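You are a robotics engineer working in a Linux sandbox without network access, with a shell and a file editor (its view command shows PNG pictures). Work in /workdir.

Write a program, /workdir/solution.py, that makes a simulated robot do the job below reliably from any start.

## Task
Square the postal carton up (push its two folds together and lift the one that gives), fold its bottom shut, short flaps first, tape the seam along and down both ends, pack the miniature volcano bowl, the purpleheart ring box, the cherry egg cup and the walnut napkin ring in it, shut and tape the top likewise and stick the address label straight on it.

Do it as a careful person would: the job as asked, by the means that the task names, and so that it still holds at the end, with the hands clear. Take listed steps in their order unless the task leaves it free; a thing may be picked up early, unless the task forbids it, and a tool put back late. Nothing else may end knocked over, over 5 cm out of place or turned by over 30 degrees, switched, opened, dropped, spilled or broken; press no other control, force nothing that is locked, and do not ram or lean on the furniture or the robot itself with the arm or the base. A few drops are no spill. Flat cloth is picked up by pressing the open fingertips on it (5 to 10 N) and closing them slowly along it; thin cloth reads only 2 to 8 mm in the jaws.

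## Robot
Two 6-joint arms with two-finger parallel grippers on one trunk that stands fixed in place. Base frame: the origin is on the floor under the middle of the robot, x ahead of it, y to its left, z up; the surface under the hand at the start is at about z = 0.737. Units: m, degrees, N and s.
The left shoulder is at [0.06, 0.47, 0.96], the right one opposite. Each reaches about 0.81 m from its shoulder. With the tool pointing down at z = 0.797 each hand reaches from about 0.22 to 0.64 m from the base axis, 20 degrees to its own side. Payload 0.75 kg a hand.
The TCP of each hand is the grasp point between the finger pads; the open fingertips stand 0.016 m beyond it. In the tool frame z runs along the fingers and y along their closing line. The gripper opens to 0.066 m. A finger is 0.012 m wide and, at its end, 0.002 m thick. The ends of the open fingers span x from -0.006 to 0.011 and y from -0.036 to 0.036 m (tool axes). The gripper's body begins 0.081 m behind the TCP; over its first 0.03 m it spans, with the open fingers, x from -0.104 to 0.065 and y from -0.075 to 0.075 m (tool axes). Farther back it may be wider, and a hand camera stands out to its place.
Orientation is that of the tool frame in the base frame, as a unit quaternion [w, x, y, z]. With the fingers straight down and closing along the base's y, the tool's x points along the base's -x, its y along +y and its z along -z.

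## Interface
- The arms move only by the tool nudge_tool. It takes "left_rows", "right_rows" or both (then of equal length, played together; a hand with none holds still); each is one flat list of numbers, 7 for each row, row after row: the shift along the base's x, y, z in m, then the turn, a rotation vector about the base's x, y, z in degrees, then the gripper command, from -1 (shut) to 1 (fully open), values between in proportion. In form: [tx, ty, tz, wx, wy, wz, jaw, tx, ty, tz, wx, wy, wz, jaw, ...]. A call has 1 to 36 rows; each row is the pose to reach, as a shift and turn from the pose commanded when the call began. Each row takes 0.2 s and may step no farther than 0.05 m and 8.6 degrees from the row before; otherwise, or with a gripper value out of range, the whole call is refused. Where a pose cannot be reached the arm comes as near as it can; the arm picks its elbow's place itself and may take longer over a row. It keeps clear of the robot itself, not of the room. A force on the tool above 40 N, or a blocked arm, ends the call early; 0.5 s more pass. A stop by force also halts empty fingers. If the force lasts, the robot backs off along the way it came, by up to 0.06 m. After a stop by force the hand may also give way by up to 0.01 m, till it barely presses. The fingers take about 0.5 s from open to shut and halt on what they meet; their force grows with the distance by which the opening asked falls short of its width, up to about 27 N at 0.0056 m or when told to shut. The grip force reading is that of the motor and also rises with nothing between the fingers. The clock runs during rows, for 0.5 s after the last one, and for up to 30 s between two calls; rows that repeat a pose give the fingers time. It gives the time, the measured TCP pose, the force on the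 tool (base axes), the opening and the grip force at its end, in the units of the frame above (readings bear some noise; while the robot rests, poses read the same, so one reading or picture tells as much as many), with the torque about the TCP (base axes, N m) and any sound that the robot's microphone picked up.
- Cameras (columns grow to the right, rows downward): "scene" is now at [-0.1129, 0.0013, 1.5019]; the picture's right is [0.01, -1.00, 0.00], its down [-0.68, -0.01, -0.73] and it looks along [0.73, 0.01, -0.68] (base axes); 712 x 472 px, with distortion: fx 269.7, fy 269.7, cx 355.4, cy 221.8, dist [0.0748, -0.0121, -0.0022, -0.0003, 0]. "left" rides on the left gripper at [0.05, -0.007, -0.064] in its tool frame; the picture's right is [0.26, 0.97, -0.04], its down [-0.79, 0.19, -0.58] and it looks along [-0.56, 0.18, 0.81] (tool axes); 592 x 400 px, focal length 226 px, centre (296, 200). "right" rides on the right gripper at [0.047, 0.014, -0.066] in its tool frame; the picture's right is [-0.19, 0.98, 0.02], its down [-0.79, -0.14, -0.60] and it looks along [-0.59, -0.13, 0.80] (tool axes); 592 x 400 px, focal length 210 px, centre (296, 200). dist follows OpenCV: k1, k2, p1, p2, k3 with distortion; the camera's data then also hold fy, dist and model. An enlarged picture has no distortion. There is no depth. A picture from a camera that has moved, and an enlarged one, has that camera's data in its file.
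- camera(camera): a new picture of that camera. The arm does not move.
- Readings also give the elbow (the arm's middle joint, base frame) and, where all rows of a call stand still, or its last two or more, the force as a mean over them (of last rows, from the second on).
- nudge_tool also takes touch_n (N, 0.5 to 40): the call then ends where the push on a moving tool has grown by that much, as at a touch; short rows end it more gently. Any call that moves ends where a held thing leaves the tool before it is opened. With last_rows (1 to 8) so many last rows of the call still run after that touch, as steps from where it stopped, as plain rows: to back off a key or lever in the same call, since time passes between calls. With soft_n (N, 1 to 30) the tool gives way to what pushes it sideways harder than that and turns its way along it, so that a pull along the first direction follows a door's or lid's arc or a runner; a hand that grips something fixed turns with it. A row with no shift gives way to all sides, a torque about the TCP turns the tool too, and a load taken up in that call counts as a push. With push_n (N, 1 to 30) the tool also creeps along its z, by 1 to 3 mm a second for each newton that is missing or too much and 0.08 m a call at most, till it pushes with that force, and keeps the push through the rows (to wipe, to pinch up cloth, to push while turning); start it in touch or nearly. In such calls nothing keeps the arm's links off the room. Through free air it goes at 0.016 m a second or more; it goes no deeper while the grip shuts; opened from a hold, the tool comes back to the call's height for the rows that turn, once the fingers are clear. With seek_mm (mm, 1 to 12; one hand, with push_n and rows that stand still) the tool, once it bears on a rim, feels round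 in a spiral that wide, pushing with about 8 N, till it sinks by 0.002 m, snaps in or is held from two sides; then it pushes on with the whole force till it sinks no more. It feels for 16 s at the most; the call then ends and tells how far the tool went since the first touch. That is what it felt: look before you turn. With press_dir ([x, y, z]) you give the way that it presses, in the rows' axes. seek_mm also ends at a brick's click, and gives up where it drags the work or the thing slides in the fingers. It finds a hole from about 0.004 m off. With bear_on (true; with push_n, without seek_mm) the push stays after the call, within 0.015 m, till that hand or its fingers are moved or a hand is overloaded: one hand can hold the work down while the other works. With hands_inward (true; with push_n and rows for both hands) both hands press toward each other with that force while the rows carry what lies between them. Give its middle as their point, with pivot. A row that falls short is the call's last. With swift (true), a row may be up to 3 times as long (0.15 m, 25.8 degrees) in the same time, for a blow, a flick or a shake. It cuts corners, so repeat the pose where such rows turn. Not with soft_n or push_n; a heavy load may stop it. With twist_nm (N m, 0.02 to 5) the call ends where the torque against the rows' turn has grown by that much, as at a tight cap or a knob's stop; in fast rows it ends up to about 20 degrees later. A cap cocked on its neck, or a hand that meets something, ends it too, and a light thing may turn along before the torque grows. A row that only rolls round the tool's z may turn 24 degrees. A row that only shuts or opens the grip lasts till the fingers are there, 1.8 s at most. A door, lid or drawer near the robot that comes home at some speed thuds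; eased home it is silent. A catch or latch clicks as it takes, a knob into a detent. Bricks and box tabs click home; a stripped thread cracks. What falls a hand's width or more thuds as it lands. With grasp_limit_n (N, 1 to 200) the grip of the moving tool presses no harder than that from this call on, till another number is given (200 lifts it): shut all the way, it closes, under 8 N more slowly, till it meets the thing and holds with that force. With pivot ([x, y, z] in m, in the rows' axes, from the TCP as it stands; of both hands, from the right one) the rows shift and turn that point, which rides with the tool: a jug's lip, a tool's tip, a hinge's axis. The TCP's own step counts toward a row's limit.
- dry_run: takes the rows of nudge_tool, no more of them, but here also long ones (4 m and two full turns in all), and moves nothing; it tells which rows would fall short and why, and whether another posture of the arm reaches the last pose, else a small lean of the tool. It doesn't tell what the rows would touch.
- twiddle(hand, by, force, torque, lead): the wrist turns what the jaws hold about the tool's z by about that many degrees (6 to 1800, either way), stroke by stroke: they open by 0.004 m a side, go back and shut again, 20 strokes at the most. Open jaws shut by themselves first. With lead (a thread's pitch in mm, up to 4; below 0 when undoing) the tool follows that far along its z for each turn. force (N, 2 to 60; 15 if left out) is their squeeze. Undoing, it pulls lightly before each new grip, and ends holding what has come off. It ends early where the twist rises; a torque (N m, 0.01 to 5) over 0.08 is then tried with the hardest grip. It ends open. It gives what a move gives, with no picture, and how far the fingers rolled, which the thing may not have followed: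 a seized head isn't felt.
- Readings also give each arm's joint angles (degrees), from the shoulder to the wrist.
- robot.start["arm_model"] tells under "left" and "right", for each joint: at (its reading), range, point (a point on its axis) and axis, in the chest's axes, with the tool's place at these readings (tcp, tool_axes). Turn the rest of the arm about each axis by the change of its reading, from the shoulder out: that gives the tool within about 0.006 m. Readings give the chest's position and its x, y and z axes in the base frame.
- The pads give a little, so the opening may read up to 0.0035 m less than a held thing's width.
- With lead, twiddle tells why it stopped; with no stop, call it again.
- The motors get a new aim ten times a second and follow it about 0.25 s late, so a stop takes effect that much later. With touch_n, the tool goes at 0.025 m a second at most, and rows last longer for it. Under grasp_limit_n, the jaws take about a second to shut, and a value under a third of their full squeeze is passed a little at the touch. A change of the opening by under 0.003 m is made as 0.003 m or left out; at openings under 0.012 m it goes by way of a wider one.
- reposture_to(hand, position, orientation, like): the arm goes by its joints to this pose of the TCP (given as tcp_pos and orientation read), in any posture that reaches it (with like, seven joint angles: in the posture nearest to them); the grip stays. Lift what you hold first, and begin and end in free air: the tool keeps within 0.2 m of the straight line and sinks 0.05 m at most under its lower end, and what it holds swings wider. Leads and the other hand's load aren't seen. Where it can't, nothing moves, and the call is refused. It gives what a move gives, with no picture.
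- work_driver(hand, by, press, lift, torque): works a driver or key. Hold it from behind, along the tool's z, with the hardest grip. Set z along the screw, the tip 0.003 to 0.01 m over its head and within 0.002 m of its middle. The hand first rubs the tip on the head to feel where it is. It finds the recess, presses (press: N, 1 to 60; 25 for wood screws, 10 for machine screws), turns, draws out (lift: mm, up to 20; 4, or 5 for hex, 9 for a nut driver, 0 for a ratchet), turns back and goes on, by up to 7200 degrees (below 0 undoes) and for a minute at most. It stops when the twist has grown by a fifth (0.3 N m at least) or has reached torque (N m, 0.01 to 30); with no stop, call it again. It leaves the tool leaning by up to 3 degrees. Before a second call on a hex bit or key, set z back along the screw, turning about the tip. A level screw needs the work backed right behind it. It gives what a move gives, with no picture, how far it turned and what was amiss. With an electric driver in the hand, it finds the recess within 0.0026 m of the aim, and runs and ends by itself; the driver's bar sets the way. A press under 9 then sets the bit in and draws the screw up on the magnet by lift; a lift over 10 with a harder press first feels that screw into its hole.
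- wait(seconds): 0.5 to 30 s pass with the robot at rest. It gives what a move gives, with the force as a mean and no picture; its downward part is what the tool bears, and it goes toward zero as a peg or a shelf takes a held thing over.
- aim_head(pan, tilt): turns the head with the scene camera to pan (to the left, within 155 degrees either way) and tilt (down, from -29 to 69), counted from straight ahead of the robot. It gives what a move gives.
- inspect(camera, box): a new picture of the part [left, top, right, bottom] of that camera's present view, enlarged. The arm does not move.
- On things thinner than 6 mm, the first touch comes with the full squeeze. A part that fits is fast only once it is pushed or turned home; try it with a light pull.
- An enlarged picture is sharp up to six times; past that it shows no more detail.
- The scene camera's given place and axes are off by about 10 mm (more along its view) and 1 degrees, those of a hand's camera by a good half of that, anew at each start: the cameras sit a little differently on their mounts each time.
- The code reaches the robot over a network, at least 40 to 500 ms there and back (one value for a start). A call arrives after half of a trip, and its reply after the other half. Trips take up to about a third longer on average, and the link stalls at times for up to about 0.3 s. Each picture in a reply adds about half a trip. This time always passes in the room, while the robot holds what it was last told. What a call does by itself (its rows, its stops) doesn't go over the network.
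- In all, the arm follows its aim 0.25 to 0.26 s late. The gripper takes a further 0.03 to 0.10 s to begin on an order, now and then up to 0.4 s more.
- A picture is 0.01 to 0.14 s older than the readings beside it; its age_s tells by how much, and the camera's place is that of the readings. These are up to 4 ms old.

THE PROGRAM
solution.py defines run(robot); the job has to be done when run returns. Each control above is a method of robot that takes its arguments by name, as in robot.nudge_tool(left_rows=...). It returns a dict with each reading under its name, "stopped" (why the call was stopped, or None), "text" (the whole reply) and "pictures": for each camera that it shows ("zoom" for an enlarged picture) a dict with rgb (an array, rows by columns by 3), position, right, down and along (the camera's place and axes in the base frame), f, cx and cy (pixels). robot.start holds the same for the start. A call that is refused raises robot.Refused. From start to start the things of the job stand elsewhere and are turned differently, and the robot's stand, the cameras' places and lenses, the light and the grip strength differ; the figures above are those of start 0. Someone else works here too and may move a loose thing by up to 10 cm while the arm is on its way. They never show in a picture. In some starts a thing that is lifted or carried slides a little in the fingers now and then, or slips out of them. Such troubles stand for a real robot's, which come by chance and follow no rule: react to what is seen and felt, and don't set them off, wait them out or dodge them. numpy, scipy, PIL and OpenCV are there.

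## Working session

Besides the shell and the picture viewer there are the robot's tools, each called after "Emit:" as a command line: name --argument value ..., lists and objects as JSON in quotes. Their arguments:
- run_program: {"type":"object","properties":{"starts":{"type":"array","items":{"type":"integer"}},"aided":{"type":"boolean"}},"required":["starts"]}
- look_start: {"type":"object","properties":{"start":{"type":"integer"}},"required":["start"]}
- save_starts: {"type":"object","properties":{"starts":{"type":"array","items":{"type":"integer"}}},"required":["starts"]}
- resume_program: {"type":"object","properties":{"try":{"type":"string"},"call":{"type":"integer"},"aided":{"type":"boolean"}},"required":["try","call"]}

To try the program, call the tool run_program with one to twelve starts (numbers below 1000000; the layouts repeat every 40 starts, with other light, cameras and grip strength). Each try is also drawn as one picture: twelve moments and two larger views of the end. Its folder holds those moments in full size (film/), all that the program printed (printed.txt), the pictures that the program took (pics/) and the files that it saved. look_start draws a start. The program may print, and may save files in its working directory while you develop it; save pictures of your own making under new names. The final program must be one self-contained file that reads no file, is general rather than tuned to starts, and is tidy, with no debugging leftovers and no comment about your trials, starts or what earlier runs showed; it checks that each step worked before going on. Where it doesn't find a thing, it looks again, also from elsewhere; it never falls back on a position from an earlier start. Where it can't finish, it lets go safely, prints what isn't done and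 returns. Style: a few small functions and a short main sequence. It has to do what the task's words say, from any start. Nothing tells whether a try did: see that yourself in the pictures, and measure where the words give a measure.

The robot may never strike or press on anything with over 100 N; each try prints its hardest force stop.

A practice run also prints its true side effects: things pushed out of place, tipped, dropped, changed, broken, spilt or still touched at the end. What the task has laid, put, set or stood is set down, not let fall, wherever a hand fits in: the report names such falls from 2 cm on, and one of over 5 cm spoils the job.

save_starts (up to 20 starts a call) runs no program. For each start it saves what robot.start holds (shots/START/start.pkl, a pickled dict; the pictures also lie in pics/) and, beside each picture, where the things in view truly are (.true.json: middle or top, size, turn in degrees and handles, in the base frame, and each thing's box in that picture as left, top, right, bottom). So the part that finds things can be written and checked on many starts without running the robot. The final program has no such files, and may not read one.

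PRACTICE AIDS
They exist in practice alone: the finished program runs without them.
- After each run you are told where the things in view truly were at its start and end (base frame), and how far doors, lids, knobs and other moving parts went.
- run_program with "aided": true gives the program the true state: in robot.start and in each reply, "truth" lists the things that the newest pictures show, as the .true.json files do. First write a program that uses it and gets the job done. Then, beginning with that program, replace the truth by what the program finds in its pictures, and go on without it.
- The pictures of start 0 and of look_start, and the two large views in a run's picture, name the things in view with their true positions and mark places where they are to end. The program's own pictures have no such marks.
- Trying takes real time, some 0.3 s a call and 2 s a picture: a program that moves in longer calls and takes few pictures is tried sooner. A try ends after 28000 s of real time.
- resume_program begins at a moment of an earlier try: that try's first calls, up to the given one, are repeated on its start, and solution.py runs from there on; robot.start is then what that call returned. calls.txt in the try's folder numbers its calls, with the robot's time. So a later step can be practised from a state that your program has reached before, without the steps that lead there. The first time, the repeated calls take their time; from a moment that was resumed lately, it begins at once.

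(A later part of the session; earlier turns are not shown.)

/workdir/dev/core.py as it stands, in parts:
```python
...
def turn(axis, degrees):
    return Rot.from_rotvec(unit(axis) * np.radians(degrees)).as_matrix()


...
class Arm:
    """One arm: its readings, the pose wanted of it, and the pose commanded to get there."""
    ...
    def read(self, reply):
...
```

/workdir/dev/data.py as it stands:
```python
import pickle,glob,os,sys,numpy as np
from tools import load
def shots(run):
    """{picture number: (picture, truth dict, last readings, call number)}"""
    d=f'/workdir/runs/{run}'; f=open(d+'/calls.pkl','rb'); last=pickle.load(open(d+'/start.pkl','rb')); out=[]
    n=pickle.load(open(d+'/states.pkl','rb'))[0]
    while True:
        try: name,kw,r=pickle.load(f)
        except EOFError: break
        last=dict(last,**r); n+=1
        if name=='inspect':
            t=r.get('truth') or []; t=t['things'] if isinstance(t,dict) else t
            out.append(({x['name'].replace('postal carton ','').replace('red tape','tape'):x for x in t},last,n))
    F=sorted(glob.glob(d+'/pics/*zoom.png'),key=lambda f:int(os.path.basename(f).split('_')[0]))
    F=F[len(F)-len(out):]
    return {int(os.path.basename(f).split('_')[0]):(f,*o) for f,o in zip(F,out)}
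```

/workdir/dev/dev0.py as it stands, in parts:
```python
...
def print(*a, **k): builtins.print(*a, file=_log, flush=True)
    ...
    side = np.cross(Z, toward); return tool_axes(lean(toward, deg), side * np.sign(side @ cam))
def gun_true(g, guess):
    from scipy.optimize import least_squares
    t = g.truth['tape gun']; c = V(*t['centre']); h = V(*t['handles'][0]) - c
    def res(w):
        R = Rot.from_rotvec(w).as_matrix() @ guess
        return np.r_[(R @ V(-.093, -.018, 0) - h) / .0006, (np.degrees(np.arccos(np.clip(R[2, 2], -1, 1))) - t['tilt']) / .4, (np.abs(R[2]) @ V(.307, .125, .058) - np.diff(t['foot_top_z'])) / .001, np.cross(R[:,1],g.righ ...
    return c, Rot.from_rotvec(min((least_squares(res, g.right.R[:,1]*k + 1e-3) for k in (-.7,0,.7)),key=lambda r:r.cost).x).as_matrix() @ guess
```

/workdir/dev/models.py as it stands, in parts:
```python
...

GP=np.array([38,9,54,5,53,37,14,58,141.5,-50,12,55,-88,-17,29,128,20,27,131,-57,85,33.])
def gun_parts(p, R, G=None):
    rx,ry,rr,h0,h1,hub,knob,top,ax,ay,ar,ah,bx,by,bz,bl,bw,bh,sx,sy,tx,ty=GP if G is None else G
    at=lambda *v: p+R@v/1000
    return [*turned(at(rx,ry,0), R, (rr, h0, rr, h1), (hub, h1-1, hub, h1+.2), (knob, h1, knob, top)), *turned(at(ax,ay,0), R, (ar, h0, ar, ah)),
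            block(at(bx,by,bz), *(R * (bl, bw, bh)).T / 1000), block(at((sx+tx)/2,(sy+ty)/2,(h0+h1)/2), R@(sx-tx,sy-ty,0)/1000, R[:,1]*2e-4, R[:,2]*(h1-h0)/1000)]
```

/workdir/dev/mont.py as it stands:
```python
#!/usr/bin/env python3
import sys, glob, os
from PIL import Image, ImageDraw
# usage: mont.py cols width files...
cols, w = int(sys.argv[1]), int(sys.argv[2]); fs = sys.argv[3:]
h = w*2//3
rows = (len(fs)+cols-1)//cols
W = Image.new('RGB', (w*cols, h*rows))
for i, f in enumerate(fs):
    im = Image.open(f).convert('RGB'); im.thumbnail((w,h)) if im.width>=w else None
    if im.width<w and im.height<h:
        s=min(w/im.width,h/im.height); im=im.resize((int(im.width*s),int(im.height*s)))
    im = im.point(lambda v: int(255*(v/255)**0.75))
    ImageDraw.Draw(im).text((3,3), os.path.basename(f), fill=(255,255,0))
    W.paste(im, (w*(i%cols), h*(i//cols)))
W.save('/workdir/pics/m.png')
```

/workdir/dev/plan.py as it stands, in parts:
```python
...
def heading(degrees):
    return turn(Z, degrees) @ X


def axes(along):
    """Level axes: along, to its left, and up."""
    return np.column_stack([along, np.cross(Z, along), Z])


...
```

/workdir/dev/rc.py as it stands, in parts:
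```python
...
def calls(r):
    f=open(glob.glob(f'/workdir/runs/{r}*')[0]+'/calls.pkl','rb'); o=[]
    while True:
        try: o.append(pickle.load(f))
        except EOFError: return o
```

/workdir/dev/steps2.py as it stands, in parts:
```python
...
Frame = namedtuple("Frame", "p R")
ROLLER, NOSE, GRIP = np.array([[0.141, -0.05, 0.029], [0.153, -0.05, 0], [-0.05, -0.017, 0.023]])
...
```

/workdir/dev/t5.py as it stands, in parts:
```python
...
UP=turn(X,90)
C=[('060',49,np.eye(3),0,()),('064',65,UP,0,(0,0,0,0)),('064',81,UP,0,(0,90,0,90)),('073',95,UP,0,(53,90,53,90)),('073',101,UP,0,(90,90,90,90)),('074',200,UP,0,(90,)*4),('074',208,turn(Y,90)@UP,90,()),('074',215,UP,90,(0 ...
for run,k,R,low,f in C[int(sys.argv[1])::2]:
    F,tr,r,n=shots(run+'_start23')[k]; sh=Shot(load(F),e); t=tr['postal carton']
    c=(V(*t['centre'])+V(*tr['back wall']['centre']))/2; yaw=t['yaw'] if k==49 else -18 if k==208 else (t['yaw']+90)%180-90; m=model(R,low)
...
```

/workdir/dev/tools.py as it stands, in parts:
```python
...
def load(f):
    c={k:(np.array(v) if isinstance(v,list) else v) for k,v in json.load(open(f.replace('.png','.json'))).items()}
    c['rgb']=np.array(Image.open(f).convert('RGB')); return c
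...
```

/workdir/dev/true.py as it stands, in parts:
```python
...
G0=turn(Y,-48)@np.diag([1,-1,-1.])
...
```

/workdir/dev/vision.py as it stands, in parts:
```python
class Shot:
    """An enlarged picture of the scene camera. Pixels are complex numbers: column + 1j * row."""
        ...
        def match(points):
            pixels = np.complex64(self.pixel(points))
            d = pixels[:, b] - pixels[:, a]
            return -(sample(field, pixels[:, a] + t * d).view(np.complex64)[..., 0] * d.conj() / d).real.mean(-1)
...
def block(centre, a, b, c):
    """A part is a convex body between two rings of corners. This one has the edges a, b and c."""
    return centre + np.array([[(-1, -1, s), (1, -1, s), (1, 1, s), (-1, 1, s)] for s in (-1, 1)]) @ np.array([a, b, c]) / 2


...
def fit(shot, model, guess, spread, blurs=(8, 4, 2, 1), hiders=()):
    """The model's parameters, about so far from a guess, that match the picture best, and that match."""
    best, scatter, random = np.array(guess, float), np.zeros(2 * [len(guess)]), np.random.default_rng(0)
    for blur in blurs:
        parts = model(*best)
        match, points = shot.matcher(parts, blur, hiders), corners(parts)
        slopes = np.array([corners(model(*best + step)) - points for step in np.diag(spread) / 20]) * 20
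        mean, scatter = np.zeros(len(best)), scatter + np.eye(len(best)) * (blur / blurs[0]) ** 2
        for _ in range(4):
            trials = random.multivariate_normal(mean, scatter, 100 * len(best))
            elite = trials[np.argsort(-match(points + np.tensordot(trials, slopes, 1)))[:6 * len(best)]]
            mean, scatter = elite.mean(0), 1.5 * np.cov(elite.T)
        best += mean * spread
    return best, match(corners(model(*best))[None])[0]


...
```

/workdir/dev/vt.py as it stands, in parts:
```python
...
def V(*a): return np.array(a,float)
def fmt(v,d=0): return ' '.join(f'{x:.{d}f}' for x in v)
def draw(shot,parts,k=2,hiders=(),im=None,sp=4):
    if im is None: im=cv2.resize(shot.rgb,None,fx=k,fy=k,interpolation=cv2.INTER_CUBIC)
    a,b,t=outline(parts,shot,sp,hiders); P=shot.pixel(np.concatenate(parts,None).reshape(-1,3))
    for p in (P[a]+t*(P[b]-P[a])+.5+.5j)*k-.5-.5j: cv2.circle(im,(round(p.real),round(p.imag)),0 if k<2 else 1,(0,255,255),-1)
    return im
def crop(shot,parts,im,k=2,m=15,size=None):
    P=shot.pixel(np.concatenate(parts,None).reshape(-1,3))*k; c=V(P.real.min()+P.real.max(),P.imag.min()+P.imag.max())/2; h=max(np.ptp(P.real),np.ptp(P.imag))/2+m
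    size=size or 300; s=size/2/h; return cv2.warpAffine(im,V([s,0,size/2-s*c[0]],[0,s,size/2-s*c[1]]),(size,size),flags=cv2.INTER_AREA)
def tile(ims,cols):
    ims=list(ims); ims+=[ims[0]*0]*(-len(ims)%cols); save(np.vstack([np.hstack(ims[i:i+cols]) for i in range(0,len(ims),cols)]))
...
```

```bash
cd /workdir/dev; python3 - <<'E'
s=open('vision.py').read()
s=s.replace('''            elite = trials[np.argsort(-match(points + np.tensordot(trials, slopes, 1)))[:6 * len(best)]]
''','''            doubt = 0.002 / blur * ((trials + (best - guess) / spread) ** 2).sum(1)
            elite = trials[np.argsort(doubt - match(points + np.tensordot(trials, slopes, 1)))[:6 * len(best)]]
''')
open('vision.py','w').write(s)
E
sed -i "s/('064',65,/('060',63,/" t5.py
cat > t6.py <<'E'
from vt import *
import sys,types
src=open('dev0.py').read(); exec(src[src.index('def gun_true'):])
e,T=CAMS[23]; ims=[]; G0=turn(Y,-48)@np.diag([1,-1,-1.]); G1=Rot.from_rotvec(np.radians([-4,-1,-2.5])).as_matrix()@G0; held=Frame(V(.142,.036,.136)-G1@ROLLER,G1)
run=sys.argv[1]; lo,hi={'073':(117,182),'077':(368,428)}[run]
for k,(F,tr,r,n) in shots(run+'_start23').items():
    if not lo<=k<=hi or 'tape gun' not in tr: continue
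    a=Arm('right',r); sh=Shot(load(F),e); c,G=gun_true(types.SimpleNamespace(truth=tr,right=a),a.R@G0); true=c+G@(ROLLER-.029*Z)
    if 'postal carton' in tr:
        t=tr['postal carton']; u=heading((t['yaw']+90)%180-90); cen=V(*t['centre'])+.077*np.cross(Z,u)*(1 if run=='073' else -1)
    B=axes(-u); box=block(cen,*(axes(u)*(.218,.158,.105)).T)
    def pose(*p):
        R=Rot.from_rotvec(np.radians(p[3:])).as_matrix()@a.R; return a.p+p[:3]+R@held.p,R@held.R
    m=lambda *p:gun_parts(*pose(*p)); t0=time.time()
    p,q=fit(sh,m,np.zeros(6),V(.004,.004,.004,4,4,4),hiders=[box]); P,R=pose(*p); P0,R0=pose(*0*p)
    print(k,'true',fmt((true-cen-.0525*Z)@B*1000),'| prior err',fmt((P0+R0@ROLLER-true)@B*1000),'| err',fmt((P+R@ROLLER-true)@B*1000),'| p',fmt(p[:3]@B*1000),',',fmt(p[3:]@B),f'q {q:.2f}')
    ims.append(crop(sh,m(*p)[:4],draw(sh,m(*p),hiders=[box]),size=360))
if run=='077': tile(ims[1::3]+ims[-2:-1],5)
E
export OMP_NUM_THREADS=1 OPENBLAS_NUM_THREADS=1; python3 t6.py 073 > /tmp/a.txt & python3 t6.py 077; wait; cut -d'|' -f3 /tmp/a.txt | tr '\n' ' '
```

```text
368 true -147 1 -50 | prior err 8 -1 -5 | err -6 4 -3 | p -2 -1 2 , 2 3 3 q 0.41
370 true -133 0 -64 | prior err 8 -3 -6 | err -7 3 -3 | p -3 -1 2 , 2 3 4 q 0.37
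372 true -134 -1 -58 | prior err 9 -3 -6 | err -6 3 -3 | p -3 -1 2 , 2 3 4 q 0.39
374 true -121 -3 -64 | prior err 16 -2 -5 | err -6 4 -3 | p -3 -1 2 , 2 5 3 q 0.37
376 true -122 -0 -40 | prior err 23 -2 -5 | err -5 2 -3 | p -3 -1 2 , 2 7 3 q 0.40
378 true -121 -0 -23 | prior err 24 -2 -4 | err -13 2 -5 | p -0 -1 -1 , 2 11 3 q 0.38
380 true -122 1 -7 | prior err 25 -3 -5 | err 3 2 -1 | p -4 -2 4 , 2 5 3 q 0.36
383 true -95 -0 21 | prior err 16 -2 -5 | err 6 3 -10 | p 4 -1 -6 , 2 4 2 q 0.32
385 true -101 -1 27 | prior err 16 -1 -4 | err 8 4 -10 | p 3 -0 -6 , 1 3 2 q 0.31
387 true -104 -1 12 | prior err 15 -2 -5 | err 9 3 -9 | p 3 -1 -5 , 2 2 1 q 0.34
389 true -65 -2 13 | prior err 21 -1 -4 | err 13 4 -8 | p 1 -1 -4 , 2 3 1 q 0.40
391 true -46 -1 14 | prior err 19 -0 -4 | err 17 4 -2 | p -2 -2 2 , 2 -0 1 q 0.41
393 true -26 -1 13 | prior err 20 0 -4 | err 15 4 -3 | p -2 -2 1 , 2 1 1 q 0.38
395 true 2 -0 13 | prior err 17 0 -4 | err -3 3 -3 | p 0 -3 2 , 2 6 1 q 0.37
399 true -3 0 13 | prior err 20 -1 -4 | err 16 2 -3 | p -2 -2 1 , 1 1 1 q 0.41
401 true 37 -3 12 | prior err 18 3 -4 | err 8 4 -10 | p 7 -3 -5 , 1 4 1 q 0.41
403 true 71 -1 13 | prior err 15 3 -5 | err -3 3 -4 | p 3 -4 1 , 1 6 0 q 0.42
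405 true 104 0 13 | prior err 14 3 -4 | err -4 3 -5 | p 4 -4 -1 , 1 6 0 q 0.43
408 true 133 22 -15 | prior err -2 -13 4 | err 7 -0 -7 | p 1 -2 -2 , 1 -4 -4 q 0.29
410 true 134 -1 -10 | prior err -2 -13 4 | err 2 1 -0 | p 5 -0 -6 , 2 0 -3 q 0.33
412 true 120 6 -19 | prior err -13 -15 19 | err 2 -0 -0 | p 3 1 -5 , 1 -5 -5 q 0.40
415 true 119 -1 -16 | prior err -14 -17 22 | err 2 -0 0 | p 3 0 -5 , -0 -6 -6 q 0.43
417 true 119 -1 -30 | prior err -15 -17 22 | err 2 0 1 | p 4 1 -4 , -1 -6 -6 q 0.39
419 true 119 0 -44 | prior err -15 -17 21 | err -1 -2 4 | p 5 1 -7 , -2 -4 -7 q 0.36
421 true 119 0 -60 | prior err -16 -18 23 | err 3 -2 1 | p 3 1 -4 , -2 -6 -7 q 0.30
423 true 122 -0 -55 | prior err -25 -16 17 | err -8 -38 8 | p 1 -9 2 , -4 -6 0 q 0.23
425 true 126 -1 -52 | prior err -28 -20 13 | err -9 -4 7 | p 7 -12 -3 , 6 -3 -6 q 0.27
428 true 131 -3 -49 | prior err -30 -25 8 | err -42 -17 11 | p -6 13 0 , -2 2 -1 q 0.29
 err -25 -0 -4   err -8 4 -4   err -8 2 -4   err -11 3 -5   err -19 2 -8   err 1 4 -1   err 6 1 -13   err 7 2 -11   err 6 2 -13   err 8 2 -11   err 12 3 -11   err 8 0 -11   err 13 2 -10   err -3 3 -4   err -3 3 -5   err -2 3 -4   err -3 3 -4   err 17 1 -3   err -0 2 -4   err 9 -4 -8   err 9 -7 -7   err 2 -2 -3   err 3 -1 -3   err 3 -2 -2   err 3 -0 -1   err -3 -4 3   err -55 -30 45   err -11 -5 -6  
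```

View /workdir/pics/m.png

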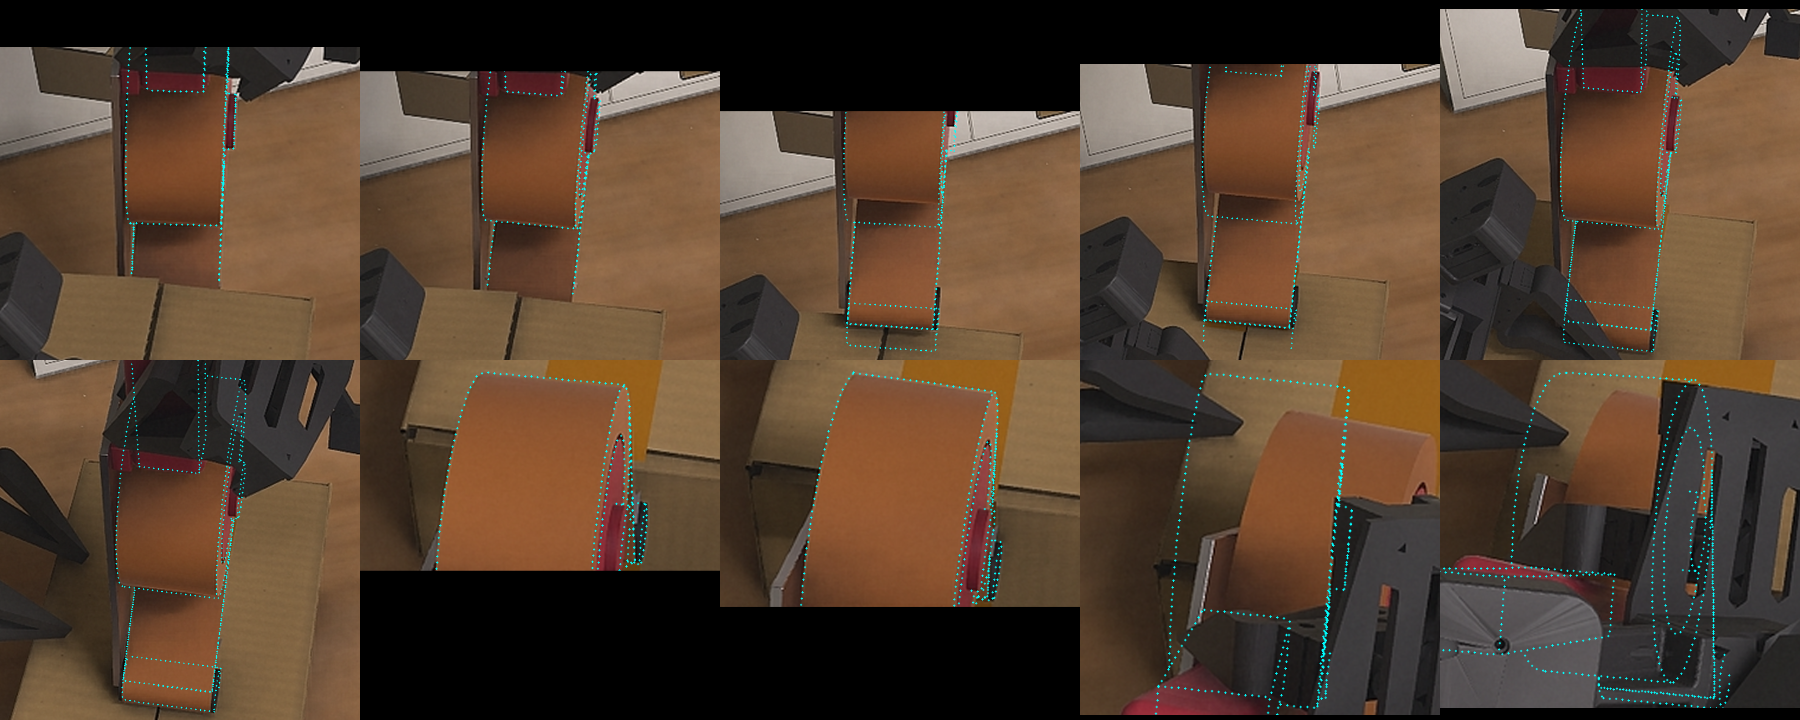

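```bash
cd /workdir/dev; sed -i 's/131,-57,85,33\./131.5,-55.5,85,32./' models.py; sed -i "s/(117,182)/(117,175)/; s/(368,428)/(368,421)/; s/V(.004,.004,.004,4,4,4)/V(.003,.003,.003,4,4,4)/" t6.py; export OMP_NUM_THREADS=1 OPENBLAS_NUM_THREADS=1; python3 t6.py 073 > /tmp/a.txt & python3 t6.py 077 | cut -d'|' -f3- ; wait; cut -d'|' -f3 /tmp/a.txt | tr '\n' ' '
```

```text
 err -7 4 -3 | p -2 -1 2 , 2 4 3 q 0.40
 err -6 3 -3 | p -3 -1 3 , 2 3 4 q 0.37
 err -5 3 -3 | p -2 -1 3 , 2 3 4 q 0.39
 err -5 4 -2 | p -2 -1 3 , 2 5 3 q 0.37
 err -5 2 -3 | p -2 -1 2 , 2 7 3 q 0.41
 err -11 2 -5 | p -0 -1 -1 , 2 10 3 q 0.37
 err -7 2 -4 | p -1 -1 0 , 2 9 3 q 0.35
 err -3 2 -2 | p -2 -2 2 , 1 5 1 q 0.34
 err -2 3 -2 | p -2 -1 2 , 1 5 1 q 0.33
 err -2 3 -2 | p -2 -2 2 , 2 4 1 q 0.34
 err -0 3 -2 | p -3 -2 3 , 2 5 1 q 0.41
 err -4 3 -4 | p -1 -2 2 , 1 6 1 q 0.46
 err -3 3 -4 | p -1 -2 2 , 1 6 1 q 0.43
 err -4 3 -4 | p -0 -3 1 , 2 6 1 q 0.39
 err -1 1 -4 | p -1 -2 1 , 1 6 1 q 0.45
 err -2 4 -4 | p 1 -3 1 , 1 6 1 q 0.41
 err -3 3 -4 | p 2 -4 1 , 1 6 0 q 0.44
 err -5 3 -5 | p 4 -4 -0 , 1 6 0 q 0.46
 err 11 0 -12 | p -1 -2 1 , 2 -6 -4 q 0.29
 err 4 1 -2 | p 4 0 -4 , 2 -1 -3 q 0.33
 err 2 -0 0 | p 3 1 -4 , 1 -5 -5 q 0.39
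 err 3 -1 1 | p 3 1 -4 , -0 -6 -6 q 0.43
 err 2 -2 2 | p 4 1 -4 , -2 -6 -6 q 0.39
 err 2 -2 1 | p 3 1 -4 , -2 -6 -7 q 0.35
 err 4 -1 0 | p 3 1 -3 , -1 -7 -7 q 0.30
 err -6 1 -3   err -9 4 -4   err -8 2 -4   err -12 3 -5   err -11 2 -5   err -14 3 -6   err -3 1 -3   err -5 2 -4   err -3 2 -2   err -4 2 -3   err -2 3 -3   err -2 1 -3   err -1 3 -3   err -5 3 -5   err -4 3 -5   err -1 3 -4   err -3 3 -4   err -3 1 -5   err -1 2 -5   err 8 -4 -8   err 9 -7 -7   err 2 -4 -3   err 3 -1 -2   err 3 -2 -2   err 4 -0 -1  
```

```bash
cd /workdir/dev
python3 mont.py 5 360 ../runs/077_start23/pics/{450,458,460,462,464,466,470,475,478,481}_zoom.png; python3 - <<'E'
import pickle,sys
from tools import *
f=open('../runs/078_start23/calls.pkl','rb'); B=[]
while len(B)<3:
    n,k,r=pickle.load(f)
    if n=='inspect': B.append(k['box'])
c=load(sorted(glob.glob('../runs/078_start23/pics/*scene.png'))[1])
for b,k in zip(B,'456'):
    z=load(f'../runs/078_start23/pics/00{k}_zoom.png'); s=c['f']/z['f']; print(b,np.round([c['cx']-z['cx']*s,c['cy']-z['cy']*s,c['cx']+(712-z['cx'])*s,c['cy']+(475-z['cy'])*s]))
E
```

```text
[168, 182, 406, 342] [169. 182. 408. 341.]
[259, 175, 486, 326] [260. 175. 485. 326.]
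[357, 164, 556, 304] [350. 164. 560. 304.]
```

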